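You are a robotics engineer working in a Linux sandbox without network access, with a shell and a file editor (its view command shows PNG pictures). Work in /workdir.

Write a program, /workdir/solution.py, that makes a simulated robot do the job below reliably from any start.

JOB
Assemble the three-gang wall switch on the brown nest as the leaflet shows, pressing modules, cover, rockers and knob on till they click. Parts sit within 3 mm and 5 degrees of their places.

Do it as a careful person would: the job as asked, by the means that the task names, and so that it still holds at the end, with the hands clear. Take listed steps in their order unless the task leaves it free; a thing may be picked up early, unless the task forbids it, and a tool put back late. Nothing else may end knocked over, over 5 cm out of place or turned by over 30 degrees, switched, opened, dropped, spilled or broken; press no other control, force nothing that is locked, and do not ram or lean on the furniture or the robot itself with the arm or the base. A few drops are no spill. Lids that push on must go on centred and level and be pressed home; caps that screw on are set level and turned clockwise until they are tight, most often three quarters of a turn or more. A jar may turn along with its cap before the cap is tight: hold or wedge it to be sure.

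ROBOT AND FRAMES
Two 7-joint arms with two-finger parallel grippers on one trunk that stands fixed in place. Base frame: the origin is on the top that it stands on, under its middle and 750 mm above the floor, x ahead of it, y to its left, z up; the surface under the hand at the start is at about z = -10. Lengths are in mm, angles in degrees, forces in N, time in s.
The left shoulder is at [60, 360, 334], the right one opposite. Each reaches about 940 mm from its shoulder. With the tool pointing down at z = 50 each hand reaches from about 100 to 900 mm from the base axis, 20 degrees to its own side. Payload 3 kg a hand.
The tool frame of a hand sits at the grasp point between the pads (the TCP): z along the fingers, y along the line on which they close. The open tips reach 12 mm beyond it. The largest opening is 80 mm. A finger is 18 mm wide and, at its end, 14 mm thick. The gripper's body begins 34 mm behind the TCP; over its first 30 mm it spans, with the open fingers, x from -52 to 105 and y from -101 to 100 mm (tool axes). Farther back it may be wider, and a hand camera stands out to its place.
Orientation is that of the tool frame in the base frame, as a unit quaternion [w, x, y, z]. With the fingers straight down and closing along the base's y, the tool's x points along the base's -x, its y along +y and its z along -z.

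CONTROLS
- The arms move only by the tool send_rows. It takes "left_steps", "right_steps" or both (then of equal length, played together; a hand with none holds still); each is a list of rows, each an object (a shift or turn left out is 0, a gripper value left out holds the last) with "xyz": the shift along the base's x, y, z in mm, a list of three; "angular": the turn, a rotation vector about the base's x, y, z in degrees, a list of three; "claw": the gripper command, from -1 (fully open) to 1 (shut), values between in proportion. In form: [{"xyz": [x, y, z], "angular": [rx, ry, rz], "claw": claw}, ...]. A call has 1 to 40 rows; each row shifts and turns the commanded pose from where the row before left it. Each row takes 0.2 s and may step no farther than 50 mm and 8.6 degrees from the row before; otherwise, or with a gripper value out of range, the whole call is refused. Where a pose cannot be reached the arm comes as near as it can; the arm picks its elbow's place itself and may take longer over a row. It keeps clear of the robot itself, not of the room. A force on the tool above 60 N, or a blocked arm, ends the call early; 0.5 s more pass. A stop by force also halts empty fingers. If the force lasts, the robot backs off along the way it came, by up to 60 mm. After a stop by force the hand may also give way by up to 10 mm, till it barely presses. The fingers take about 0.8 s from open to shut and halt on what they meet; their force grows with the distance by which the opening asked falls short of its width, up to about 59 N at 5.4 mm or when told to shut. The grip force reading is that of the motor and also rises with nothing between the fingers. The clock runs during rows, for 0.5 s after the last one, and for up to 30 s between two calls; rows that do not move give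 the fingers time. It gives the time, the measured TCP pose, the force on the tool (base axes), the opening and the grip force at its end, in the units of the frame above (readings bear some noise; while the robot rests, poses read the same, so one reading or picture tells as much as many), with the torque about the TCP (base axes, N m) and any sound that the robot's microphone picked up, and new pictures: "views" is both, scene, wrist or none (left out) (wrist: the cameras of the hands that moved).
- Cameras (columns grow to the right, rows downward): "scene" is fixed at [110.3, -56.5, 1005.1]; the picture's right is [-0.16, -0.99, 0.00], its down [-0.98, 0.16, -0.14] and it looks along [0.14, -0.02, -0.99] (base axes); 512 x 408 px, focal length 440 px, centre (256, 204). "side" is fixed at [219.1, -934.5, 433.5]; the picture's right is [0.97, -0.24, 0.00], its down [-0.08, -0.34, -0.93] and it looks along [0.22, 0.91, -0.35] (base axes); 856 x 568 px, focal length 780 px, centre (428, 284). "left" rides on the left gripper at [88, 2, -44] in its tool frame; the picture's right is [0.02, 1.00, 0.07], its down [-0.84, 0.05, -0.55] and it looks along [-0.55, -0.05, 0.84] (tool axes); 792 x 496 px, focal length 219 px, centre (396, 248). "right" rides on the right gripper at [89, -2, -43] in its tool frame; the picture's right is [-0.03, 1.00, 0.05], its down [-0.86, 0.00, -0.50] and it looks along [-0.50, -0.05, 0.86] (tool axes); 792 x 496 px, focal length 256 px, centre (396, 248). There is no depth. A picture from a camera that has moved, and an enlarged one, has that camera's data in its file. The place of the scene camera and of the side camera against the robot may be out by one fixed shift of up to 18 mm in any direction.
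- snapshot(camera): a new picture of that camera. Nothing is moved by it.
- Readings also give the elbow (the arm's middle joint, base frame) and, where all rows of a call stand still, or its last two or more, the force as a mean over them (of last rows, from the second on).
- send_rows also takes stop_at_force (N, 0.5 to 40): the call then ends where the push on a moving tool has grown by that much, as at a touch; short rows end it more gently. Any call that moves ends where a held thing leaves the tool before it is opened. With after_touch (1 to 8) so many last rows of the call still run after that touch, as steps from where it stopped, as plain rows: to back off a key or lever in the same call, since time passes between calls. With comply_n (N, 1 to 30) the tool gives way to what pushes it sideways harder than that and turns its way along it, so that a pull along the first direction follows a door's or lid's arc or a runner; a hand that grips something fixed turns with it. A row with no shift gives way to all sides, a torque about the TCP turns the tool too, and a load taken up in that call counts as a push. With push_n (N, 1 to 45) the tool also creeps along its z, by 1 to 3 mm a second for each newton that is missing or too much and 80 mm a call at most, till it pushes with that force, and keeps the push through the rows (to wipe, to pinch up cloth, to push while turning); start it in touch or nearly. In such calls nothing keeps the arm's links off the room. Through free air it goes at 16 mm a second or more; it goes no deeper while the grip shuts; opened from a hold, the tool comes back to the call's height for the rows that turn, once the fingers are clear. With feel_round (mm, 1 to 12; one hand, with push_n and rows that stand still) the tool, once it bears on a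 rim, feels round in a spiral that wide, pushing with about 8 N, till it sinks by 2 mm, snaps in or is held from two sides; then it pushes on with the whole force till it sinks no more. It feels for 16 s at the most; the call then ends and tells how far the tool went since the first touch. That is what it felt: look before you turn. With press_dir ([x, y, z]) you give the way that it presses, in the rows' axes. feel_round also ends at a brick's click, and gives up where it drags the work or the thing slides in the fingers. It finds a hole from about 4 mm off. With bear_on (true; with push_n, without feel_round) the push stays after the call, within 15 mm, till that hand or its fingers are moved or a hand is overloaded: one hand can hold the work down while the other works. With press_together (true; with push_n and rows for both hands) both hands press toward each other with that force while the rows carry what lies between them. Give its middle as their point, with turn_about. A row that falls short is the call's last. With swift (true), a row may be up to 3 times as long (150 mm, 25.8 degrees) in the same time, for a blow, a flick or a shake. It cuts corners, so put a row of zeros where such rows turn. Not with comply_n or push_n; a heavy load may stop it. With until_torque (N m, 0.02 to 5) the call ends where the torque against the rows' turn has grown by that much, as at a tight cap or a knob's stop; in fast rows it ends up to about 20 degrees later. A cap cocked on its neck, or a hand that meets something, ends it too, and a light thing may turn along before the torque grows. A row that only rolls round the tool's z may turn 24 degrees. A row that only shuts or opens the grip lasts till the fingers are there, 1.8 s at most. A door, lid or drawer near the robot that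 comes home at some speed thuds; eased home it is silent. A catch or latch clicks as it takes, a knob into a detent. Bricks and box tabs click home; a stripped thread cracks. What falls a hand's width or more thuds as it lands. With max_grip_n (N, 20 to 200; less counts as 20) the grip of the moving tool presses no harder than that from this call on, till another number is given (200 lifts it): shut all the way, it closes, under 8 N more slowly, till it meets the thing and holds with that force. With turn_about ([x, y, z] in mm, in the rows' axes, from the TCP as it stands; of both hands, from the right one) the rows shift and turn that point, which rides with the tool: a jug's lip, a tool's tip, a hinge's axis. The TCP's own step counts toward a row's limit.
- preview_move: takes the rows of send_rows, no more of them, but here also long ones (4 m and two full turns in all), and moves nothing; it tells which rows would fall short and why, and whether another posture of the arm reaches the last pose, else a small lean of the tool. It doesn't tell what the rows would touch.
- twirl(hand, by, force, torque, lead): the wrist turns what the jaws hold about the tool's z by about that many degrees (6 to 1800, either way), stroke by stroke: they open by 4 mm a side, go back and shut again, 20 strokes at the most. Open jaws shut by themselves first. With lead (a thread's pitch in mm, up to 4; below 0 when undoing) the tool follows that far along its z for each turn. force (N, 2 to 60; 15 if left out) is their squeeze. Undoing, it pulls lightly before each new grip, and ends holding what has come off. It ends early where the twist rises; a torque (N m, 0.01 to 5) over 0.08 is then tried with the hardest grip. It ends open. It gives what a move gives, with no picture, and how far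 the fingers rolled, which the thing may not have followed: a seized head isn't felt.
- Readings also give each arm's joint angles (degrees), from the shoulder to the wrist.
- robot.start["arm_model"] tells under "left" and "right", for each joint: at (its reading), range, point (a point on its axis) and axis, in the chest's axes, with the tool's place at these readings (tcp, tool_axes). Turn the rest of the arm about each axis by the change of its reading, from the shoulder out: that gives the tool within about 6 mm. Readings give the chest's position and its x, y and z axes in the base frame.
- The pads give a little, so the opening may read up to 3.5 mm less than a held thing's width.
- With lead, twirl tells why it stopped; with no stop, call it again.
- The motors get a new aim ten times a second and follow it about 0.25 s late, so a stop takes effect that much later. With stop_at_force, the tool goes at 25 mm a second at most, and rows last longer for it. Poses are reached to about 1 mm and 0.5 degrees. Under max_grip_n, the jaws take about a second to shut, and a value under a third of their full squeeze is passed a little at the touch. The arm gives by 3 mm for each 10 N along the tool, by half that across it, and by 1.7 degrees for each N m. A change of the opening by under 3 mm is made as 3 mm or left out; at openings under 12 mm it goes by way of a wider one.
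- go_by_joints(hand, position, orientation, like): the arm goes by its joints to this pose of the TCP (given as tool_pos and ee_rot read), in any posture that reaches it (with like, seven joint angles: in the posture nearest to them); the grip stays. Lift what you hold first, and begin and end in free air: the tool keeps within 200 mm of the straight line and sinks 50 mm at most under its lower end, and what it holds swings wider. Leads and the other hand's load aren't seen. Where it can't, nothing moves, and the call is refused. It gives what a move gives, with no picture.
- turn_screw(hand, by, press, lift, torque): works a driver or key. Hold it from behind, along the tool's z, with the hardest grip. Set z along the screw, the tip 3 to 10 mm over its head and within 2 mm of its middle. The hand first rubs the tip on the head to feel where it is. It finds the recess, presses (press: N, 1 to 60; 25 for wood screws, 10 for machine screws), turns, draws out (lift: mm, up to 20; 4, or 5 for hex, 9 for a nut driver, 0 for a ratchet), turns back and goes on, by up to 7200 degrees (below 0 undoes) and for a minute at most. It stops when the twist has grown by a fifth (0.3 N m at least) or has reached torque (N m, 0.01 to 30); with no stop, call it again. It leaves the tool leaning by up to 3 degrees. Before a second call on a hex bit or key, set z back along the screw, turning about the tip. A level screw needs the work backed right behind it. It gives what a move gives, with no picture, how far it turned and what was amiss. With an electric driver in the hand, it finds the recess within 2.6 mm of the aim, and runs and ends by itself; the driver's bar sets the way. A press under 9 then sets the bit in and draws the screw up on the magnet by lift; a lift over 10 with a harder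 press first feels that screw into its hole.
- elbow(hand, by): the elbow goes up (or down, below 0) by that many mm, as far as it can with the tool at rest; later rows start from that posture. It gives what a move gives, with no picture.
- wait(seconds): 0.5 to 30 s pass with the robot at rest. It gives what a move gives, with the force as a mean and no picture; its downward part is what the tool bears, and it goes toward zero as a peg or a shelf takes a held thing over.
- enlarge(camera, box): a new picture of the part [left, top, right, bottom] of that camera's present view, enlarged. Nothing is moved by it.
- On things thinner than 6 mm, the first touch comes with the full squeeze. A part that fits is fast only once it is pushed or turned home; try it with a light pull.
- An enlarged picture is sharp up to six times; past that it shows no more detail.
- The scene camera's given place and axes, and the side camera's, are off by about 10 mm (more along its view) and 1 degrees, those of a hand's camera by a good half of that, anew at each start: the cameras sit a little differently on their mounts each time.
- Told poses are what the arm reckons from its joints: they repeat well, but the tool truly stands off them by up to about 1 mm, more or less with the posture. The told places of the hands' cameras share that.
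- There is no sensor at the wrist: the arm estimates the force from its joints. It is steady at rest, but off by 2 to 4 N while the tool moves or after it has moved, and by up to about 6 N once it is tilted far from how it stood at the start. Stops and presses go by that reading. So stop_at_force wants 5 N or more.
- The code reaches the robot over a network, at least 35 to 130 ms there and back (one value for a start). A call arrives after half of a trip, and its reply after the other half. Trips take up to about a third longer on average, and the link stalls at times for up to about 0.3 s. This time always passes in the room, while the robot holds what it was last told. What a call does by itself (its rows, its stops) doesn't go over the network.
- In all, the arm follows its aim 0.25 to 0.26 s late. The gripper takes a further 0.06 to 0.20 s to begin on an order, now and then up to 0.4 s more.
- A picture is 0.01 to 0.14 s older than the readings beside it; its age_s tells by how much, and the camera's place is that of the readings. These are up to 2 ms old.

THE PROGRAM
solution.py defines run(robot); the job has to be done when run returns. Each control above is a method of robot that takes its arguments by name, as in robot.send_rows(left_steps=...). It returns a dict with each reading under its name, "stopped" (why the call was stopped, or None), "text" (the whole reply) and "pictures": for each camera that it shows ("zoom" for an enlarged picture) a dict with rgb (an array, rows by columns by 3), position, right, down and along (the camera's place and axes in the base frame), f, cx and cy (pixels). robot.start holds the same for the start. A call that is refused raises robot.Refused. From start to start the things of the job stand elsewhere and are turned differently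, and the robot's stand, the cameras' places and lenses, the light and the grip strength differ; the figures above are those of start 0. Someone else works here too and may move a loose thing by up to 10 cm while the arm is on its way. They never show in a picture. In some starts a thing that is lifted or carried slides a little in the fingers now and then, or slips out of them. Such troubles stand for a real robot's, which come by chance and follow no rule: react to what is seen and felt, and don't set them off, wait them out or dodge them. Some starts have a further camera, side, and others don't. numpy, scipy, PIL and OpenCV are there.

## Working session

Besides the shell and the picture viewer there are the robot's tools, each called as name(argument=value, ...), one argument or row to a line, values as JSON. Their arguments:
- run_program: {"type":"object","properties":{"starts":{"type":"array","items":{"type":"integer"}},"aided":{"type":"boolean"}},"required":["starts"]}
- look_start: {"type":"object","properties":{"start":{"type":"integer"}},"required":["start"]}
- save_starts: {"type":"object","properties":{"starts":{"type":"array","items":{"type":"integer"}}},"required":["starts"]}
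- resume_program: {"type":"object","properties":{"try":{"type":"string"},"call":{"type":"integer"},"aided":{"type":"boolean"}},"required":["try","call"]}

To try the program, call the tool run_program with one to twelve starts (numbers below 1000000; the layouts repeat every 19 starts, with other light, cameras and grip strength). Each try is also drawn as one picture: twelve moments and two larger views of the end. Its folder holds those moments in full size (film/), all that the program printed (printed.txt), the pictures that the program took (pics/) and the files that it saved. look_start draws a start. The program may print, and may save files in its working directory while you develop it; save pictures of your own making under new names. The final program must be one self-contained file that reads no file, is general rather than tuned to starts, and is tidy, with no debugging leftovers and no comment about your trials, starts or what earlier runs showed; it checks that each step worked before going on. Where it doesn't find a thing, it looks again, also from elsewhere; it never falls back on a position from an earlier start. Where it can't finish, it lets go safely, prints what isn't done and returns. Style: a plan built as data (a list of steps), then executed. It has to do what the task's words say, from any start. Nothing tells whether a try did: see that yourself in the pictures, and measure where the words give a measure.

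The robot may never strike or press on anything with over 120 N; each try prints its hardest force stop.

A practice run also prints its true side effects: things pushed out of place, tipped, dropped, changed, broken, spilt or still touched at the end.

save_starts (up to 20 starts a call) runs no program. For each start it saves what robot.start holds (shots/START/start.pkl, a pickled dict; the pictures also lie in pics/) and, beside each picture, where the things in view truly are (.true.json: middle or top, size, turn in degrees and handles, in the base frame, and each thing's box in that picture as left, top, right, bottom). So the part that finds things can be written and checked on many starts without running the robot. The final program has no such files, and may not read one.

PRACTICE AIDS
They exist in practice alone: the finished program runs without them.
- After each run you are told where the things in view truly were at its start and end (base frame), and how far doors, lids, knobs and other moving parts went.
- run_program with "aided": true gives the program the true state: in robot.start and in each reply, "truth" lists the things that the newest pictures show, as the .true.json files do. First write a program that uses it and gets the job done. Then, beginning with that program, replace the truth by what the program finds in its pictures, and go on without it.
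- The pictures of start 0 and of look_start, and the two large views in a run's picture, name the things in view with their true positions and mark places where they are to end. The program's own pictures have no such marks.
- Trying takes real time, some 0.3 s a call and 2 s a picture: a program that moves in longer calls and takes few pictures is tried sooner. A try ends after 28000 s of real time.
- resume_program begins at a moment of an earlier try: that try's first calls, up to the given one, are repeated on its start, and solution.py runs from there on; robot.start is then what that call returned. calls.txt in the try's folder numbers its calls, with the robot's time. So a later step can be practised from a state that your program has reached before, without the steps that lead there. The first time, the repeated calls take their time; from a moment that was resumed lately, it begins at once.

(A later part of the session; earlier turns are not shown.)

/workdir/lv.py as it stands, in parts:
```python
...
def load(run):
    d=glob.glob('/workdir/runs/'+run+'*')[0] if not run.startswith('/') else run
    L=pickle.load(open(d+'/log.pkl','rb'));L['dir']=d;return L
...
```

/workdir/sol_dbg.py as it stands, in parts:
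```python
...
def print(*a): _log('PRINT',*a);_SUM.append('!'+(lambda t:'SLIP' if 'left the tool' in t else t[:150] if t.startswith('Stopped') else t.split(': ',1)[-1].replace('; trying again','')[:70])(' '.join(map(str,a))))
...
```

run_program(
  starts=[33,665000,684001,703004,722005,741006],
)

```text
start 33: the program ran to its end; ended at 1496 s after 949 calls; force stops 0; side effects: none; picture: runs/112_start33/film.png
truly, at the start (base frame, mm): grid frame middle [252.0, -121.0, 13.0], turned -96.0 degrees; light switch module middle [212.0, -237.0, 9.0], turned -31.0 degrees; dimmer module middle [365.0, -656.0, 9.0], turned -161.0 degrees; heater switch module middle [151.0, -248.0, 9.0], turned -72.0 degrees; cover frame middle [113.0, -145.0, 4.0], turned 3.0 degrees; white rocker middle [117.0, -494.0, 3.0], turned -118.0 degrees; red rocker middle [162.0, -645.0, 3.0], turned -83.0 degrees; dimmer knob middle [159.0, -398.0, 5.0], turned 67.0 degrees; switch bench bin middle [614.0, 93.0, 28.0], turned -73.0 degrees; boxed wall switch middle [528.0, -678.0, 97.0], turned -120.0 degrees; switch leaflet middle [440.0, -354.0, 128.0], turned -105.0 degrees; boxed wall switch middle [530.0, -679.0, 58.0], turned -123.0 degrees; boxed wall switch middle [531.0, -680.0, 18.0], turned -126.0 degrees
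truly, at the end (base frame, mm): grid frame middle [293.0, -297.0, 34.0], turned -96.0 degrees; light switch module middle [296.0, -275.0, 32.0], turned -96.0 degrees; dimmer module middle [293.0, -297.0, 37.0], turned -96.0 degrees; heater switch module middle [291.0, -319.0, 32.0], turned -96.0 degrees; cover frame middle [293.0, -297.0, 38.0], turned 84.0 degrees; white rocker middle [296.0, -275.0, 45.0], turned 84.0 degrees; red rocker middle [291.0, -319.0, 45.0], turned 84.0 degrees; dimmer knob middle [293.0, -297.0, 53.0], turned -131.0 degrees; boxed wall switch middle [528.0, -678.0, 97.0], turned -120.0 degrees; boxed wall switch middle [530.0, -679.0, 58.0], turned -123.0 degrees; switch leaflet middle [440.0, -354.0, 128.0], turned -105.0 degrees
ldh wkr table -1.4 size 0.966 grid:L dimm:R~ thud-1 !SLIP dimm:R~ !SLIP dimm:L snap19 nogo heat:L~x2 heat:L snap22 ligh:L~x2 ligh:L snap25 cove:L snap12 red :R~ red :L snap11 whit:R~ whit:L snap3 !stopped in row 2 (right hand): the arm was blocked (forearm on somethi knob:R snap12 338MB | 1467 s

start 665000: the program ran to its end; ended at 833 s after 669 calls; force stops 0; side effects: none; picture: runs/112_start665000/film.png
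truly, at the start (base frame, mm): grid frame middle [268.0, 83.0, 5.0], turned -84.0 degrees; light switch module middle [226.0, -328.0, 0.0], turned 81.0 degrees; dimmer module middle [471.0, -25.0, 1.0], turned -121.0 degrees; heater switch module middle [538.0, -270.0, 0.0], turned 139.0 degrees; cover frame middle [167.0, -153.0, -5.0], turned 119.0 degrees; white rocker middle [490.0, -249.0, -5.0], turned -18.0 degrees; red rocker middle [437.0, -72.0, -5.0], turned -44.0 degrees; dimmer knob middle [159.0, -267.0, -3.0], turned 29.0 degrees; boxed wall switch middle [651.0, -420.0, 88.0], turned -54.0 degrees; switch leaflet middle [629.0, 34.0, 125.0], turned -82.0 degrees; boxed wall switch middle [653.0, -419.0, 49.0], turned -57.0 degrees; boxed wall switch middle [654.0, -418.0, 10.0], turned -60.0 degrees; switch bench bin middle [625.0, 350.0, 20.0], turned -83.0 degrees; strip leaflet middle [936.0, 11.0, 125.0], turned 87.0 degrees
truly, at the end (base frame, mm): grid frame middle [344.0, -79.0, 24.0], turned -84.0 degrees; light switch module middle [342.0, -58.0, 22.0], turned 96.0 degrees; dimmer module middle [345.0, -79.0, 27.0], turned -84.0 degrees; heater switch module middle [347.0, -101.0, 22.0], turned -84.0 degrees; cover frame middle [344.0, -79.0, 28.0], turned 96.0 degrees; white rocker middle [342.0, -58.0, 35.0], turned -84.0 degrees; red rocker middle [347.0, -101.0, 35.0], turned -84.0 degrees; dimmer knob middle [345.0, -79.0, 43.0], turned 34.0 degrees
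ldh wkr table -9.2 size 0.931 grid:L dimm:L~ dimm:L snap10 heat:L~ heat:L snap7 nogo ligh:L~ ligh:R snap7 cove:L snap16 red :L snap16 whit:L snap12 nogox2 noswing nogo knob:L snap22 352MB | 780 s

start 684001: the program ran to its end; ended at 866 s after 703 calls; force stops 0; side effects: none; picture: runs/112_start684001/film.png
truly, at the start (base frame, mm): grid frame middle [264.0, 208.0, 6.0], turned -87.0 degrees; light switch module middle [301.0, -232.0, 2.0], turned -170.0 degrees; dimmer module middle [531.0, -249.0, 2.0], turned 7.0 degrees; heater switch module middle [172.0, -296.0, 2.0], turned -30.0 degrees; cover frame middle [174.0, 33.0, -3.0], turned -50.0 degrees; white rocker middle [270.0, -68.0, -4.0], turned -19.0 degrees; red rocker middle [108.0, -131.0, -4.0], turned -78.0 degrees; dimmer knob middle [438.0, -195.0, -2.0], turned 125.0 degrees; boxed wall switch middle [691.0, -330.0, 90.0], turned -129.0 degrees; boxed wall switch middle [693.0, -331.0, 50.0], turned -132.0 degrees; boxed wall switch middle [695.0, -333.0, 11.0], turned -135.0 degrees; switch leaflet middle [569.0, 30.0, 123.0], turned -89.0 degrees; switch bench bin middle [605.0, 427.0, 22.0], turned -71.0 degrees; strip leaflet middle [973.0, 109.0, 123.0], turned 99.0 degrees; strip bench bin middle [960.0, -312.0, 22.0], turned 81.0 degrees
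truly, at the end (base frame, mm): grid frame middle [333.0, 41.0, 26.0], turned -87.0 degrees; light switch module middle [332.0, 63.0, 24.0], turned 93.0 degrees; dimmer module middle [333.0, 41.0, 29.0], turned 93.0 degrees; heater switch module middle [334.0, 20.0, 24.0], turned -87.0 degrees; cover frame middle [333.0, 41.0, 29.0], turned -87.0 degrees; white rocker middle [332.0, 63.0, 37.0], turned -87.0 degrees; red rocker middle [334.0, 20.0, 37.0], turned -87.0 degrees; dimmer knob middle [333.0, 41.0, 44.0], turned 159.0 degrees
ldh wkr table -8.2 size 0.929 grid:R dimm:R snap10 nogo heat:R~ heat:L snap9 ligh:R snap9 cove:R snap3 red :L snap34 whit:R snap34 knob:R snap36 354MB | 808 s

start 703004: the program ran to its end; ended at 838 s after 654 calls; force stops 0; side effects: none; picture: runs/112_start703004/film.png
truly, at the start (base frame, mm): grid frame middle [267.0, 53.0, 14.0], turned -85.0 degrees; light switch module middle [86.0, -87.0, 10.0], turned -115.0 degrees; dimmer module middle [365.0, -9.0, 10.0], turned 1.0 degrees; heater switch module middle [379.0, -259.0, 10.0], turned 87.0 degrees; cover frame middle [387.0, 90.0, 4.0], turned 50.0 degrees; white rocker middle [434.0, -110.0, 4.0], turned -143.0 degrees; red rocker middle [178.0, -157.0, 4.0], turned 137.0 degrees; dimmer knob middle [299.0, -391.0, 6.0], turned 168.0 degrees; boxed wall switch middle [701.0, -418.0, 90.0], turned -140.0 degrees; switch leaflet middle [629.0, -59.0, 132.0], turned -90.0 degrees; switch bench bin middle [561.0, 278.0, 29.0], turned -140.0 degrees; boxed wall switch middle [702.0, -420.0, 54.0], turned -143.0 degrees; boxed wall switch middle [703.0, -422.0, 17.0], turned -146.0 degrees; switch bench bin middle [570.0, 505.0, 29.0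], turned -73.0 degrees
truly, at the end (base frame, mm): grid frame middle [342.0, -111.0, 35.0], turned -85.0 degrees; light switch module middle [340.0, -89.0, 33.0], turned 96.0 degrees; dimmer module middle [342.0, -111.0, 38.0], turned 95.0 degrees; heater switch module middle [344.0, -134.0, 33.0], turned -85.0 degrees; cover frame middle [342.0, -111.0, 39.0], turned 95.0 degrees; white rocker middle [340.0, -89.0, 46.0], turned -84.0 degrees; red rocker middle [344.0, -134.0, 46.0], turned 95.0 degrees; dimmer knob middle [342.0, -112.0, 54.0], turned 148.0 degrees
ldh wkr table -0.6 size 0.972 grid:R !it is not where it was dimm:R~ dimm:R !SLIP dimm:R snap17 heat:R snap14 ligh:L~ !SLIP ligh:R snap18 cove:R snap12 red :L snap39 whit:L snap35 knob:L snap7 348MB | 814 s

start 722005: the program ran to its end; ended at 797 s after 640 calls; force stops 0; side effects: none; picture: runs/112_start722005/film.png
truly, at the start (base frame, mm): grid frame middle [282.0, 128.0, 14.0], turned -90.0 degrees; light switch module middle [359.0, -324.0, 9.0], turned -70.0 degrees; dimmer module middle [280.0, -135.0, 10.0], turned -158.0 degrees; heater switch module middle [233.0, -88.0, 9.0], turned -67.0 degrees; cover frame middle [469.0, 213.0, 4.0], turned 101.0 degrees; white rocker middle [464.0, -257.0, 3.0], turned 154.0 degrees; red rocker middle [449.0, -333.0, 3.0], turned 133.0 degrees; dimmer knob middle [494.0, -111.0, 6.0], turned -156.0 degrees; boxed wall switch middle [664.0, -467.0, 97.0], turned -72.0 degrees; switch leaflet middle [628.0, -110.0, 137.0], turned -91.0 degrees; boxed wall switch middle [666.0, -467.0, 58.0], turned -75.0 degrees; switch bench bin middle [626.0, 302.0, 29.0], turned -65.0 degrees; boxed wall switch middle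 [668.0, -466.0, 19.0], turned -78.0 degrees
truly, at the end (base frame, mm): grid frame middle [342.0, -43.0, 34.0], turned -90.0 degrees; light switch module middle [342.0, -21.0, 32.0], turned 91.0 degrees; dimmer module middle [343.0, -43.0, 37.0], turned 90.0 degrees; heater switch module middle [343.0, -64.0, 32.0], turned -90.0 degrees; cover frame middle [342.0, -43.0, 38.0], turned 90.0 degrees; white rocker middle [342.0, -21.0, 45.0], turned -89.0 degrees; red rocker middle [343.0, -64.0, 45.0], turned 90.0 degrees; dimmer knob middle [343.0, -43.0, 53.0], turned -150.0 degrees
ldh wkr table -0.6 size 0.951 grid:R dimm:R~ dimm:R snap10 heat:R~ heat:L snap5 ligh:R snap12 cove:R snap36 red :R snap18 whit:R snap33 knob:R snap27 331MB | 776 s

start 741006: the program ran to its end; ended at 791 s after 459 calls; force stops 0; side effects: none; picture: runs/112_start741006/film.png
truly, at the start (base frame, mm): grid frame middle [207.0, 181.0, 5.0], turned -84.0 degrees; light switch module middle [180.0, -111.0, 1.0], turned -88.0 degrees; dimmer module middle [394.0, -204.0, 1.0], turned -23.0 degrees; heater switch module middle [249.0, -358.0, 1.0], turned 154.0 degrees; cover frame middle [356.0, 150.0, -4.0], turned -169.0 degrees; white rocker middle [307.0, -266.0, -5.0], turned 148.0 degrees; red rocker middle [79.0, -187.0, -5.0], turned 9.0 degrees; dimmer knob middle [172.0, 18.0, -3.0], turned -74.0 degrees; boxed wall switch middle [602.0, -418.0, 85.0], turned -112.0 degrees; boxed wall switch middle [604.0, -419.0, 47.0], turned -115.0 degrees; boxed wall switch middle [606.0, -420.0, 9.0], turned -118.0 degrees; switch leaflet middle [557.0, -55.0, 125.0], turned -93.0 degrees; switch bench bin middle [606.0, 342.0, 20.0], turned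 -100.0 degrees; strip bench bin middle [850.0, -377.0, 20.0], turned 106.0 degrees
truly, at the end (base frame, mm): grid frame middle [273.0, -13.0, 29.0], turned -90.0 degrees; light switch module middle [180.0, -111.0, 1.0], turned -88.0 degrees; dimmer module middle [394.0, -204.0, 1.0], turned -23.0 degrees; heater switch module middle [249.0, -358.0, 1.0], turned 154.0 degrees; cover frame middle [356.0, 150.0, -4.0], turned -169.0 degrees; white rocker middle [307.0, -266.0, -5.0], turned 148.0 degrees; red rocker middle [79.0, -187.0, -5.0], turned 9.0 degrees; dimmer knob middle [172.0, 18.0, -3.0], turned -74.0 degrees
ldh wkr table -9.7 size 0.992 grid:R !it does not show in the fingers !Stopped because the grid frame was not found. Not fitted: cover frame, grid frame, dimmer module, heater module, light module, red rocker, knob, white 357MB | 918 s
```

```bash
cd /workdir && grep -n "nest\|grid\|MOVE\|PRINT" runs/112_start741006/debug.txt | sed -E 's/ +[0-9]+ [0-9]+M +/ /' | grep "fit#\|MOVE\|PRINT" | cut -c1-140 | head -42; python3 -c "
import json,glob
for f in glob.glob('shots/6/pics/*scene*true*'):
    print([(t['name'],t['size']) for t in json.load(open(f))['things'] if 'frame' in t['name']])"; grep -h "size" runs/*_start{6,63,76006,247006}/printed.txt 2>/dev/null| cut -c1-40
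```

```text
85: judge recognise nest v15 0.65 fit#60 q0.71 [273.    3.9  -9.7] yaw-90.4 tilt0.0 d [-1.9 -2.4  0. ]
93: judge recognise nest v18 0.61 fit#62 q0.65 [274.3   4.9  -9.7] yaw89.6 tilt0.0 d [0.8 0.4 0. ]
100: fit#64 v19 nest q0.68 [-0.7 -0.8  0.   0.   0.   0.   0. ]
110: judge recognise grid frame v26 0.62 fit#66 q0.70 [205.9 181.7   2.4] yaw-84.4 tilt0.0 d [-1.2 -0.4  0.2]
116: judge recognise grid frame v30 0.66 fit#74 q0.77 [207.  181.8   2.2] yaw-84.4 tilt0.0 d [-0.4 -2.3  0. ]
178: MOVE grid frame right seat cost 1.7 w24 take [207.  181.8  15. ] yaw-174 tilt0 put [273.5   4.2  36.2] yaw-180 tilt0
180: judge <genexpr> grid frame v49 0.53 fit#159 q0.59 [207.5 181.2   2. ] yaw-84.3 tilt0.4 d [ 0.5 -0.6 -0.2]
195: fit#162 v50 grid frame q0.59 [-0.6 -0.1 -0.1 -0.1 -0.2  0.   0. ]
196: fit#163 v50 nest q0.65 [ 0.8 -0.3  0.6  0.   0.  -0.   0. ]
199: fit#164 v51 grid frame q0.61 [ 0.5  0.  -0.5  0.3  0.4  0.   0. ]
200: fit#165 v51 nest q0.71 [ 0.2 -0.1 -0.1  0.   0.   0.1  0. ]
219: fit#166 v52 grid frame q0.31 [ 1.1 -0.3  1.5  0.5  1.   0.5  0. ]
220: PRINT grid frame: it does not show in the fingers; trying again
232: judge recognise grid frame v54 0.06 fit#169 q0.29 [262.3   9.9  -2.6] yaw-269.9 tilt19.7 d [-1.4  0.7  2.2]
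241: judge recognise grid frame v58 0.14 fit#182 q0.26 [265.1  31.3  -2.7] yaw-180.6 tilt0.0 d [ 1.2  1.6 -1. ]
242: judge recognise grid frame v58 0.17 fit#190 q0.60 [279.   24.1  25.8] yaw-197.5 tilt75.5 d [ 0.3 -5.4 16.8]
251: judge recognise grid frame v62 0.57 fit#210 q0.67 [272.7 -12.8  27. ] yaw89.8 tilt6.8 d [ 0.1 -2.5  4.6]
258: judge recognise grid frame v63 0.41 fit#230 q0.54 [273.8 -19.8   9. ] yaw-90.5 tilt0.4 d [-0.   0.1  0.1]
265: judge recognise grid frame v64 0.42 fit#253 q0.51 [271.6  -8.2  14.1] yaw-90.3 tilt20.5 d [ 0.6 -0.2  0.4]
277: judge recognise grid frame v69 0.07 fit#300 q0.14 [ 593.8 -740.7   23.1] yaw-90.3 tilt0.0 d [ 7.4 -1.   2.9]
279: judge recognise grid frame v70 0.04 fit#307 q0.07 [ 404.3 -750.4    1.8] yaw-0.2 tilt0.0 d [ 0.2  1.4 -0.4]
281: judge recognise grid frame v71 0.04 fit#316 q0.08 [ 261.6 -740.6   19.9] yaw-90.3 tilt0.0 d [ 0.1  1.5 -0.4]
285: judge recognise grid frame v73 0.04 fit#345 q0.08 [ 434.8 -741.2   20.5] yaw89.6 tilt0.0 d [2.1 0.7 0.3]
302: judge recognise grid frame v78 0.13 fit#404 q0.21 [ 521.8 -756.1    0.9] yaw-90.3 tilt0.0 d [-3.1 -0.5 -1.2]
304: judge recognise grid frame v79 0.06 fit#432 q0.11 [ 333.3 -755.4   -9.5] yaw-90.4 tilt0.0 d [1.2 3.1 0.2]
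305: judge recognise grid frame v79 0.06 fit#441 q0.44 [ 298.3 -713.7   27.5] yaw57.9 tilt87.0 d [-0.1  0.   0. ]
309: judge recognise grid frame v81 0.05 fit#451 q0.09 [ 850.4 -165.1   -8.5] yaw-0.3 tilt0.0 d [1.1 4.9 1.3]
310: judge recognise grid frame v81 0.17 fit#470 q0.48 [ 849.5 -191.6   27.7] yaw-88.0 tilt72.9 d [ 0.   0.2 -0.4]
311: judge recognise grid frame v82 0.10 fit#478 q0.14 [ 842.6 -369.5    5.1] yaw-164.3 tilt0.0 d [-6.9  0.9  2.9]
312: judge recognise grid frame v82 0.12 fit#504 q0.16 [ 829.5 -363.1   26.1] yaw-74.4 tilt11.7 d [-0.2 -0.7  0.6]
313: judge recognise grid frame v83 0.06 fit#513 q0.10 [868.3  28.6   2.1] yaw2.3 tilt0.0 d [ 0.4 -0.7 -0.1]
314: judge recognise grid frame v83 0.17 fit#533 q0.72 [829.6  39.1  30.7] yaw-37.5 tilt48.4 d [ 0.3 -0.2  0.2]
315: judge recognise grid frame v84 0.18 fit#542 q0.47 [247.5  34.4  -9.8] yaw-86.2 tilt0.0 d [-0.3 -0.1 -0.1]
320: judge recognise grid frame v86 0.07 fit#557 q0.12 [ 843.5 -124.1    2.6] yaw89.8 tilt0.0 d [0.8 0.2 0.5]
322: judge recognise grid frame v87 0.05 fit#580 q0.08 [843.5  66.8  20.7] yaw-31.5 tilt0.0 d [ 0.8 -0.9  0.4]
323: judge recognise grid frame v87 0.02 fit#609 q0.05 [850.7 117.2  29.7] yaw-128.8 tilt65.9 d [ 0.8 -1.3  1.3]
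325: judge recognise grid frame v88 0.29 fit#622 q0.36 [249.4 -20.8   3.3] yaw-84.7 tilt14.7 d [0.  0.2 0.4]
326: judge recognise grid frame v89 0.08 fit#627 q0.12 [ 843.8 -123.5    2.3] yaw-0.3 tilt0.0 d [ 0.3 -0.3  0.2]
328: judge recognise grid frame v90 0.05 fit#652 q0.09 [870.7  58.1  -9.1] yaw-31.5 tilt0.0 d [ 0.4 -0.6  0.6]
329: judge recognise grid frame v90 0.09 fit#678 q0.15 [849.7 108.7  30.8] yaw-62.7 tilt80.9 d [1.1 0.  1.3]
333: judge recognise grid frame v92 0.29 fit#684 q0.37 [12.1 39.8 -9.9] yaw-90.2 tilt0.0 d [-1.5 -0.7 -0.1]
337: judge recognise grid frame v94 0.05 fit#711 q0.08 [-189.4 -287.     4.3] yaw-0.5 tilt0.0 d [-0.5  0.9  0. ]
[('grid frame', [79.0, 79.0, 5.0]), ('cover frame', [85.0, 85.0, 11.0])]
ldh wkr table -10.2 size 0.990 grid:R !i
ldh wkr table -10.4 size 0.909 !it is no
ldh wkr table -10.4 size 0.992 grid:R di
ldh wkr table -10.1 size 0.990 grid:R di
ldh wkr table -9.6 size 0.989 grid:R dim
```

```bash
cd /workdir && for d in runs/*_start{6,63,76006}; do [ -f $d/debug.txt ] && grep -m1 "MOVE grid" $d/debug.txt | sed -E 's/.*put/put/'; done; awk '$1>=200 && $1<=232' runs/112_start741006/debug.txt | grep "send\|go_b" | sed -E 's/.*(send|go_b) . ([0-9]+).* t[0-9]+ (\[[^]]*\]) F (\[[^]]*\]) w ([0-9.]+) q \[[^]]*\](.*)/\2 \3 \4 \5\6/' | cut -c1-80 | tail -22; python3 lv.py 112_start741006 f165 f166; sed -n 28,42p src/b_shapes.py
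```

```text
put [272.8   3.   35.7] yaw-180 tilt0 26
put [270.    0.9  62.8] yaw-180 tilt0
put [273.2   3.2  35.5] yaw-180 tilt0
put [273.    3.3  35.8] yaw-180 tilt0
put [274.8   3.9  36.4] yaw-180 tilt0
0 [254.4, 10.5, 167.9] [0.5, -0.3, -1.7] 3.0  
0 [271.7, 52.9, 227.7] [1.0, 0.1, -0.2] 3.0  
 206 357M     send r 2  t213 [270.6, 52.0, 227.4] F [-0.6, -1.2, 2.3] w 3.0   
0 [307.0, 29.5, 164.5] [2.4, 0.8, -0.2] 3.0  
0 [322.9, 16.7, 97.9] [-0.3, -0.3, 0.6] 3.0  
 214 357M     send r 2  t221 [322.8, 16.8, 98.8] F [-0.5, -0.2, 1.3] w 3.0   
0 [390.9, -106.6, 237.3] [0.8, 1.7, -1.6] 3.0  
0 [375.9, -237.6, 347.5] [1.6, 0.8, 0.2] 3.0  
 226 357M     send r 2  t230 [374.0, -238.5, 347.2] F [2.6, 0.4, 1.2] w 3.0   
              Convex(block(44.4, 1, 13.9, 26.2, at=(0, -37.25)), "white")]
    solids += [Convex(block(74.9, 13.55, 8, BAR_TOP, at=(0, y)), "brown") for y in (-30.87, 30.87)]
    solids += [Convex(rod(13, 8, 9, at) + circle(8, 13.5, at), "white")
               for at in itertools.product((-58, 58), (-38, 38))]
    return Shape(solids, spacing=2.5)


def stand_shape():
    rails = [Convex(block(8, 60, 3, STAND_TOP, at=(x, 0)), "brown") for x in (-37, 37)]
    return Shape([*rails, Convex(block(114, 62, 0, 3), "steel")], spacing=2.5)


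def leaflet_shape():
    return Shape([Convex(block(420, 300, -3, 0, at=(0, 150)), "white")], spacing=10).moved(LEAFLET_FACE)
```

View /workdir/v/l.png

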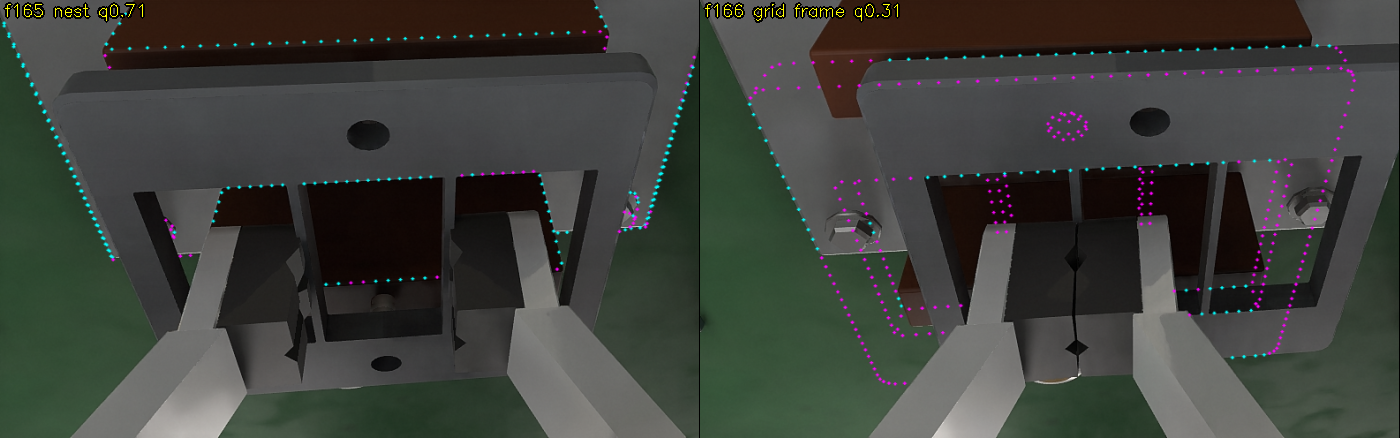

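```bash
cd /workdir; cat > ll.py <<'E'
import sys,re
d,a,b=sys.argv[1],int(sys.argv[2]),int(sys.argv[3])
for l in open(f'runs/{d}/debug.txt').read().splitlines()[a-1:b]:
    l=re.sub(r'^ *\d+ \d+M +','',l);l=re.sub(r'q \[.*?\]','',l) if len(sys.argv)<5 else l
    print(re.sub(r' +',' ',l)[:170])
E
python3 ll.py 112_start741006 181 229 | grep -v "^go_b"; sed -n 22,28p src/b_shapes.py
```

```text
judge <genexpr> grid frame v49 0.53
send r 2 t156 [207.8, 180.7, 25.7] F [-0.9, 0.7, 2.0] w 29.0 
send r 1 t157 [207.7, 180.7, 25.7] F [-0.9, 0.7, 2.0] w 29.0 
send r 1 t158 [206.7, 181.6, 25.9] F [0.7, 0.1, 1.1] w 29.0 
send r 1 t159 [207.7, 181.6, 25.7] F [-0.1, 0.2, -0.7] w 29.0 
send r 5 {'stop_at_force': 7} t161 [207.7, 181.1, 14.5] F [0.0, -0.3, 0.8] w 29.0 STOP stopped in row 5 (right hand): the force on the tool changed by as much as was aske
send r 2 t162 [207.7, 181.1, 14.5] F [-1.0, 1.2, 0.4] w 23.2 
send r 2 t163 [207.7, 181.1, 14.5] F [-1.1, 1.1, 0.4] w 23.2 
send r 3 t164 [209.0, 181.5, 51.2] F [0.1, 0.8, 1.3] w 23.2 
send r 2 t169 [273.8, 4.2, 48.1] F [-0.7, 1.2, -0.3] w 23.2 
fit#162 v50 grid frame q0.59 [-0.6 -0.1 -0.1 -0.1 -0.2 0. 0. ]
fit#163 v50 nest q0.65 [ 0.8 -0.3 0.6 0. 0. -0. 0. ]
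send r 2 t171 [275.2, 3.6, 48.1] F [-1.7, 0.9, -1.0] w 23.2 
send r 2 {'stop_at_force': 8} t172 [275.5, 3.3, 43.9] F [-0.4, 2.4, -0.1] w 23.2 
fit#164 v51 grid frame q0.61 [ 0.5 0. -0.5 0.3 0.4 0. 0. ]
fit#165 v51 nest q0.71 [ 0.2 -0.1 -0.1 0. 0. 0.1 0. ]
send r 1 t173 [274.6, 4.5, 44.1] F [-0.4, 1.7, 0.2] w 23.2 
send r 1 t174 [274.5, 4.2, 44.1] F [0.1, 1.4, 0.3] w 23.2 
send r 1 t175 [275.8, 3.1, 44.2] F [-0.7, 2.0, 1.5] w 15.2 STOP stopped in row 1 (right hand): the held thing left the tool; the commanded pose is now the measured one
send r 1 t176 [274.7, 4.5, 44.1] F [1.1, 0.6, 0.4] w 0.5 
send r 1 t176 [274.6, 3.2, 44.0] F [1.1, 2.0, -0.3] w 0.5 
send r 1 t177 [274.6, 3.3, 44.0] F [1.2, 1.9, -0.4] w 0.5 
send r 1 t178 [275.2, 4.3, 44.2] F [-1.6, 1.6, -1.2] w 0.5 
send r 1 t179 [275.2, 4.3, 44.2] F [-1.6, 1.6, -1.1] w 0.5 
send r 1 t180 [275.1, 2.9, 44.0] F [-1.5, 1.6, -0.7] w 0.5 
send r 1 t180 [274.2, 4.0, 44.2] F [-1.6, 2.2, 1.6] w 0.5 
send r 1 t181 [275.4, 4.2, 44.1] F [-1.3, 1.7, 0.3] w 0.5 
send r 1 t182 [273.9, 2.9, 44.0] F [-1.1, 2.7, -0.2] w 0.5 
send r 4 t183 [274.1, 3.1, 44.0] F [-1.5, 2.0, 2.9] w 0.5 
send r 4 t185 [274.1, 3.3, 44.0] F [-2.5, 0.5, 8.5] w 0.5 
send r 4 t186 [274.2, 3.4, 44.0] F [-3.2, -0.5, 11.4] w 0.5 
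send r 4 t188 [274.6, 3.9, 44.0] F [-4.0, -1.8, 16.6] w 0.5 
send r 4 t189 [274.7, 3.9, 43.6] F [-4.9, -0.9, 20.8] w 0.5 
send r 1 t190 [274.7, 3.9, 43.6] F [-3.2, 2.0, 10.8] w 0.5 
fit#166 v52 grid frame q0.31 [ 1.1 -0.3 1.5 0.5 1. 0.5 0. ]
PRINT grid frame: it does not show in the fingers; trying again
send r 1 t191 [274.6, 2.5, 54.7] F [-1.3, 0.1, -2.7] w 0.5 
send r 5 t192 [274.5, 2.6, 54.6] F [-1.4, 0.2, -2.7] w 0.5 
send r 5 t194 [274.5, 2.6, 54.6] F [-1.4, 0.1, -2.7] w 0.5 
send r 2 t195 [274.6, 2.6, 54.5] F [-1.3, -0.1, -1.7] w 3.0 
send r 2 t196 [274.4, 2.5, 74.4] F [-2.1, 1.3, -1.8] w 3.0 
    return Shape([Convex(layer(8.71, -0.03, 9.46), "black"), Convex(layer(8.77, 9.46, 14.36), "white"),
                  Convex(shank, "white")], grooves, 1.0)


def nest_shape():
    solids = [Convex(block(139.2, 99.6, 1, 7) + block(137.2, 97.6, 0, 8), "steel"),
              Convex(block(44.4, 1, 13.9, 26.2, at=(0, -37.25)), "white")]
```

```bash
cd /workdir && sed -n '/^class Scout/,/def read_leaflet/p' src/i_scout.py | sed -n '/def view(/,$p' | head -150
```

```text
    def view(self, but=None, points=None, margin=0.0):
        view = self.arms.active.look(points, margin)
        view.screens += self.bench.fixtures() + self.bench.plates + self.bench.small_things(but)
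        return view

    def look_from(self, place, distance, yaws=LOOK_YAWS, tilts=(30, 45)):
        """Takes a camera to that distance from a place, looking down on it."""
        mount = self.arms.active.mount
        poses = [pointing(place, yaw, tilt) @ shift(*-apply(mount, [0, 0, distance])) for yaw in yaws for tilt in tilts]
        self.arms.go_to_any(poses, np.linspace(0, 2, len(poses)))

    def survey(self):
        """Finds the leaflet and the bare mat from high over everything."""
        hand, bench, views = self.arms.active, self.bench, []
        for pose in OVERVIEWS:
            hand.move(pose, within=5)
            views.append(hand.look())
            bench.note_bare_mat(views[-1])
        self.overviews = views
        self.fit_leaflet(views, spot_leaflet(views, bench.table))

    def fit_leaflet(self, views, pose):
        leaflet = self.bench.leaflet
        pose = shift(z=self.bench.table - pose[2, 3]) @ rigid(pose)
        leaflet.pose, _ = max((fit_pose(views, leaflet.shape, pose @ grow(size), (18, 18, 0, 0, 0, 4, 4), 28)
                               for size in (0.93, 1.0, 1.07)), key=lambda fit: fit[1])
        self.bench.map_ground()

    def read_leaflet(self):
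```

```bash
cd /workdir && sed -n '1,/    def view(/p' src/i_scout.py | sed -n '5,$p'; sed -n '/    def view_of_work/,$p' src/i_scout.py; grep -n "    def " src/i_scout.py
```

```text
POSSIBLE, SURE, CERTAIN, PERFECT = 0.24, 0.38, 0.52, 0.7   # grades of how well edges and colours match
NEAR, ASLANT, FAR = 240, 265, 450   # the camera's distance for a close look, one from the side and a search
FLAT, LOOSE = (7, 7, 1, 0.7, 0.7, 7, 0), (6, 6, 8, 13, 13, 13, 0)   # how far a fit may shift, turn and grow
LOOK_YAWS = np.array([0, -50, 50, -100, 100])
OVERVIEWS = [pointing((380, y, 380), 0, 28) for y in (-460, -200, 60)]
STATIONS = [(340, -200), (340, 60), (340, -460), (340, 320), (200, -660), (520, -300), (520, 150),
            (150, -100), (150, 150), (450, -660), (300, 600)]

# Where the leaflet draws the three slots, left to right: the modules' tops and fronts in its
# third panel, and the finished switch from above.
MODULE_TOPS = np.array([(39.3, 218), (51.5, 214.5), (63.3, 210)])
MODULE_FRONTS = np.array([(34, 204.7), (45.7, 200.7), (57.3, 197.3)])
FROM_ABOVE = np.array([(136.7, 63.7), (151.3, 63.7), (166.3, 63.7)])
MODULE_LOOKS = {"light module": ((MODULE_TOPS, "black"), (MODULE_FRONTS, "black")),
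                "dimmer module": ((MODULE_TOPS, "white"), (MODULE_FRONTS, "blue")),
                "heater module": ((MODULE_TOPS, "orange"), (MODULE_FRONTS, "orange"))}
CAP_LOOKS = {"white rocker": ((FROM_ABOVE + (0, 3.5), "white"), (FROM_ABOVE - (0, 3.5), "white")),
             "red rocker": ((FROM_ABOVE + (0, 8), "red"), (FROM_ABOVE - (0, 8), "red")),
             "knob": ((FROM_ABOVE + (0, 2.5), "amber"), (FROM_ABOVE - (0, 2.5), "tan"))}


def on_leaflet(places):
    return apply(LEAFLET_FACE, np.insert(np.reshape(places, (-1, 2)).astype(float), 2, 0, 1))


def spot_leaflet(views, table):
    """The rough pose of the big white board that leans back, facing the robot."""
    inner = on_leaflet(lattice(np.linspace(-195, 195, 9), np.linspace(12, 260, 6)))
    outer = np.vstack([on_leaflet(lattice([-226, 226], np.linspace(12, 240, 6))),
                       on_leaflet(lattice(np.linspace(-195, 195, 9), [-20]))])
    points = np.vstack([inner, outer])
    weights = np.concatenate([np.full(len(inner), 1 / len(inner)), np.full(len(outer), -1 / len(outer))])
    pixels = lattice(*(np.arange(0.0, length, 4) for length in views[0].size))
    maps = [cv2.blur((likeness(view, pixels)["white"] - 0.5) * unexplained(view, pixels), (3, 3)) for view in views]
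    tries = lattice(np.arange(250, 800, 25), np.arange(-600, 601, 25), np.arange(-140, -39, 10), [1.0]).reshape(-1, 4)
    random = np.random.default_rng(0)
    for scatter in (1, 0.5, 0.25, 0):
        flat = (points[:, 0] + 1j * points[:, 1]) * tries[:, 3:] * np.exp(1j * np.radians(tries[:, 2:3]))
        world = np.stack([flat.real + tries[:, :1], flat.imag + tries[:, 1:2], table + points[:, 2] * tries[:, 3:]], -1)
        score = sum(ndimage.map_coordinates(white, np.moveaxis(view.project(world) / 4, -1, 0), order=0) @ weights
                    for white, view in zip(maps, views))
        best = tries[np.argsort(-score)[:20]]
        tries = np.repeat(best, 60, 0) + scatter * random.normal(0, [12, 12, 4, 0.04], (1200, 4))
    x, y, yaw, _ = tries.mean(0)
    return shift(x, y, table) @ turn(z=yaw)


def read_order(view, pose, looks):
    """Which of the named parts the leaflet shows in which slot, left to right; None if that is not clear."""
    slides = lattice(np.arange(-4, 5), np.arange(-4, 5)).reshape(-1, 1, 2)
    patch = lattice(np.linspace(-3, 3, 5), np.linspace(-1.5, 1.5, 5)).reshape(-1, 2)

    def match(place, colour):
        pixels = view.project(apply(pose, on_leaflet(place + slides + patch)))
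        return likeness(view, pixels)[colour].reshape(len(slides), -1).mean(1)

    fits = {(name, slot): sum(match(places[slot], colour) for places, colour in marks)
            for name, marks in looks.items() for slot in range(3)}
    (best, order), (second, _), *_ = sorted(((sum(fits[name, slot] for slot, name in enumerate(order)).max(), order)
                                             for order in itertools.permutations(looks)), reverse=True)
    return order if best > 2 and best > second + 0.3 else None


def best_of(fits):
    return max(fits, key=lambda fit: fit[0], default=(0, None))


def better(plain, other):
    """Of two fits, the plainer one unless the other matches clearly better."""
    return other if other[0] > max(1.15 * plain[0], SURE + 0.06) else plain


class Scout:
    """Keeps what is known of the bench in step with what the hands' cameras show."""

    def __init__(self, arms):
        self.arms, self.bench = arms, arms.bench
        self.overviews, self.searches = [], 0

    def view(self, but=None, points=None, margin=0.0):
    def view_of_work(self, part, pose):
        """A close view of the nest's top and of a part that is supposed to be at this pose."""
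        top = apply(self.bench.nest.pose, outline(80, 80, GRID_TOP))
        view = self.view(part, np.vstack([top, apply(pose, part.shape.points)]), 6)
        view.screens.append((part.shape, pose))
        return view

    def follow_work(self, view):
        """Moves the nest and the parts fitted so far to where this view shows them."""
        nest = self.bench.nest
        built = [thing for thing in self.bench.things.values() if thing.seated] or [nest]
        sights = [(view, thing.shape, lambda by, place=inv(nest.pose) @ thing.pose: nudge(nest.pose, by) @ place)
                  for thing in built]
        change, quality = align(sights, (3, 3, 2, 0, 0, 2, 0), 4)
        if quality < 0.3:
            raise Trouble("the work on the nest does not look as it should")
        correction = nudge(nest.pose, change) @ inv(nest.pose)
        for thing in {nest, *built}:
            thing.pose = correction @ thing.pose


57:    def match(place, colour):
80:    def __init__(self, arms):
84:    def view(self, but=None, points=None, margin=0.0):
89:    def look_from(self, place, distance, yaws=LOOK_YAWS, tilts=(30, 45)):
95:    def survey(self):
105:    def fit_leaflet(self, views, pose):
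112:    def read_leaflet(self):
128:    def judge(self, view, thing, poses, spread, reach):
135:        def grounded(pose):
143:    def recognise(self, thing, place):
170:    def sightings(self, things, centre, reach):
193:    def confirm(self, thing, score, pose):
209:    def find(self, *wanted):
228:    def check(self, thing):
236:    def view_of_work(self, part, pose):
243:    def follow_work(self, view):
```

```bash
cd /workdir && sed -n 128,235p src/i_scout.py; grep -n "def supports\|def fixtures\|def small_things\|def rests_at" -A7 src/g_bench.py | head -30; python3 lv.py 112_start741006 f210 f230; cat z_drop.py
```

```text
    def judge(self, view, thing, poses, spread, reach):
        """The best fit from any of these poses, graded by its edges, its colours and whether it rests on something."""
        fits = [fit_pose([view], thing.shape, pose, spread, reach) for pose in poses]
        if spread == LOOSE:
            fits += [fit_pose([view], thing.shape, pose, spread, reach / 2) for pose, _ in fits]
        relief = self.bench.relief(thing)

        def grounded(pose):
            points = apply(pose, thing.shape.edge_samples[0])
            amiss = max(self.bench.table - points[:, 2].min(), relief.headroom(points, 4) - max(thing.levels))
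            return np.clip(1.5 - amiss / 6, 0, 1)

        return best_of((quality * agreement(view, thing.shape, pose) * grounded(pose), pose)
                       for pose, quality in fits if colours_fit(view, thing.shape, pose))

    def recognise(self, thing, place):
        """The likeliest pose of a thing that shows in front of a place, with how well it matches.

        A thing that has gone astray may lie on other things and lean in any way.
        """
        bench, shape, astray = self.bench, thing.shape, thing.last_place is not None
        slack = 0.6 * shape.radius + 4
        view = self.view(thing, place[None], 1.1 * shape.radius + slack)
        ray = np.array([view.on_level(view.project(place), bench.table + rise) for rise in range(70, 7, -2)])
        perch = ray[np.argmax(bench.relief(thing).headroom(ray[:, None], 2) < 9)] if astray else ray[-1]
        places = [view.on_level(view.project(place), ray[-1, 2] + level * bench.size) for level in thing.levels]
        places += [perch] if perch[2] > ray[-1, 2] + 3 else []
        cutout = Cutout(view, shape, places[-1], slack)
        poses = [shape.resting(turn(z=yaw) @ turn(x=x, y=y) @ grow(bench.size), place, place[2] - 8)
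                 for place in places for x, y in thing.rests
                 for yaw in range(0, 360 // thing.folds if (x + y) % 180 == 0 else 360, 12)]
        poses = cutout.likely(poses, lambda drawn: cutout.colour_match(drawn, 0.2), 0.38, 8)
        best = self.judge(view, thing, poses, thing.leeway, 4 + shape.radius / 10)
        if best[0] < CERTAIN and astray:
            attitudes = [turn(*vector) for vector in Rotation.random(1600, 0).as_rotvec(degrees=True)]
            poses = [shift(*perch) @ each @ grow(bench.size) @ shift(*-shape.middle)
                     for each in attitudes if thing.folds > 1 or each[2, 2] > 0]
            poses = cutout.likely(poses, lambda drawn: cutout.colour_match(drawn, 0.7) * cutout.outline_match(drawn),
                                  0.13, 12)
            best = better(best, self.judge(view, thing, poses, LOOSE, 7))
        return best if thing.folds > 1 or best[1] is None else (best[0], bench.facing_front(best[1]))

    def sightings(self, things, centre, reach):
        """What the camera may show of the things within reach of a place: grade, thing and pose, best first."""
        bench, view, found = self.bench, self.view(), []
        bench.note_bare_mat(view)
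        places = lattice(*(np.arange(-reach, reach, 2.0) + mid for mid in centre[:2]), [bench.table + 12])[:, :, 0]
        pixels = view.project(places)
        seen = likeness(view, pixels)
        for thing in things:
            clear = cv2.erode(unexplained(view, pixels).astype(np.float32), disc(1))
            cells = []
            for colour in thing.badge:
                best = patches(seen[colour] * clear, (1 - seen["mat"]) * clear, thing.shape.radius / 2)[:3]
                cells += [cell for cell in best if all(norm(np.subtract(cell, other)) > 4 for other in cells)]
            for cell in cells:
                score, pose = self.recognise(thing, places[cell])
                if score > SURE and view.hidden(apply(pose, thing.shape.points), self.arms.active.screens()).any():
                    score = SURE
                found += [(score, thing, pose)] if score > POSSIBLE else []
                if score > PERFECT:
                    view.screens.append((thing.shape, pose))
                    break
        return sorted(found, key=lambda sighting: -sighting[0])

    def confirm(self, thing, score, pose):
        """The thing's pose if this sighting is beyond doubt or if two looks from different sides agree; else None."""
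        looks, place = [], apply(pose, thing.shape.middle)
        for more in (True, True, False):
            if score > PERFECT or score > POSSIBLE and any(
                    max(score, grade) > SURE and thing.differ(pose, other) < 6 for grade, other in looks):
                return pose
            looks += [(score, pose)] if score > POSSIBLE else []
            if not more or score <= POSSIBLE and best_of(looks)[0] < SURE:
                break
            camera = self.arms.active.pose @ self.arms.active.mount
            with suppress(Trouble):
                self.look_from(place, ASLANT, heading(camera[:3, 3] - place) + LOOK_YAWS, (5, 20))
            score, pose = self.recognise(thing, place)
        return None

    def find(self, *wanted):
        """Looks for those things whose poses are not known, first near where they were, then all over the bench."""
        wanted = [thing for thing in wanted if thing.pose is None]
        self.searches += bool(wanted)
        lookouts = [(thing.last_place, distance, np.roll(LOOK_YAWS, self.searches) + spin)
                    for thing in wanted if thing.last_place is not None
                    for distance, spin in ((NEAR, 0), (NEAR + 90, 180), (NEAR - 40, 90))]
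        for place, distance, yaws in lookouts + [(station, FAR, LOOK_YAWS) for station in STATIONS]:
            missing = [thing for thing in wanted if thing.pose is None]
            if not missing:
                return
            with suppress(Trouble):
                self.look_from([*place[:2], self.bench.table], distance, yaws)
                for score, thing, pose in self.sightings(missing, place, 0.7 * distance):
                    if thing.pose is None and all(norm((other.middle - apply(pose, thing.shape.middle))[:2]) > 20
                                                  for other in missing if other.pose is not None):
                        thing.settle(self.confirm(thing, score, pose))
                self.bench.map_ground()

    def check(self, thing):
        """Measures a thing anew from close by; forgets its pose if it is not there."""
        view = self.view(thing, apply(thing.pose, thing.shape.points), 12)
        poses = [rigid(thing.pose) @ grow(self.bench.size)]
        score, pose = better(*(self.judge(view, thing, poses, spread, 9) for spread in (FLAT, LOOSE)))
        thing.settle(pose if score > SURE else None)
        return thing.pose is not None

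54:    def fixtures(self):
55-        return self.robot_parts + ([] if self.leaflet.pose is None else [(EASEL, self.leaflet.pose)])
56-
57:    def small_things(self, but=None):
58-        return [(thing.shape, thing.pose) for thing in (*self.things.values(), self.stand)
59-                if thing.pose is not None and thing is not but]
60-
61-    def facing_front(self, pose):
62-        return max(pose, pose @ turn(z=180), key=lambda each: each[:3, 1] @ self.leaflet.pose[:3, 1])
63-
64-    def note_bare_mat(self, view):


# ---- practice harness: lets each part fall once near its seat, to rehearse the recovery
_DROPPED=set();_carry=Job.carry;_RNG=[]
def _carry2(j,goal):
    _carry(j,goal);part=j.load.part;h=j.arms.active
    if not _RNG: _RNG.append(np.random.default_rng(int(abs(j.bench.table)*1000)+_SEED))
    g=_RNG[0]
    if part.name in _DROPPED or part.name not in _WHICH or norm(goal[:2,3]-j.bench.nest.middle[:2])>40: return
    _DROPPED.add(part.name);d=turn(z=g.uniform(0,360))[:3,0]*g.uniform(5,75)+[0,0,g.uniform(5,30)]
    with suppress(Trouble): h.move(shift(*d)@h.pose)
    _log('DROP',part.name,d);_SUM.append('DROP')
    with suppress(Trouble): h.set_opening(h.opening+8);h.rise(25);h.set_opening(0)
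    raise Trouble('dropped')
Job.carry=_carry2
_WHICH=('dimmer module','heater module','light module','cover frame','red rocker','white rocker','knob','grid frame');_SEED=0
```

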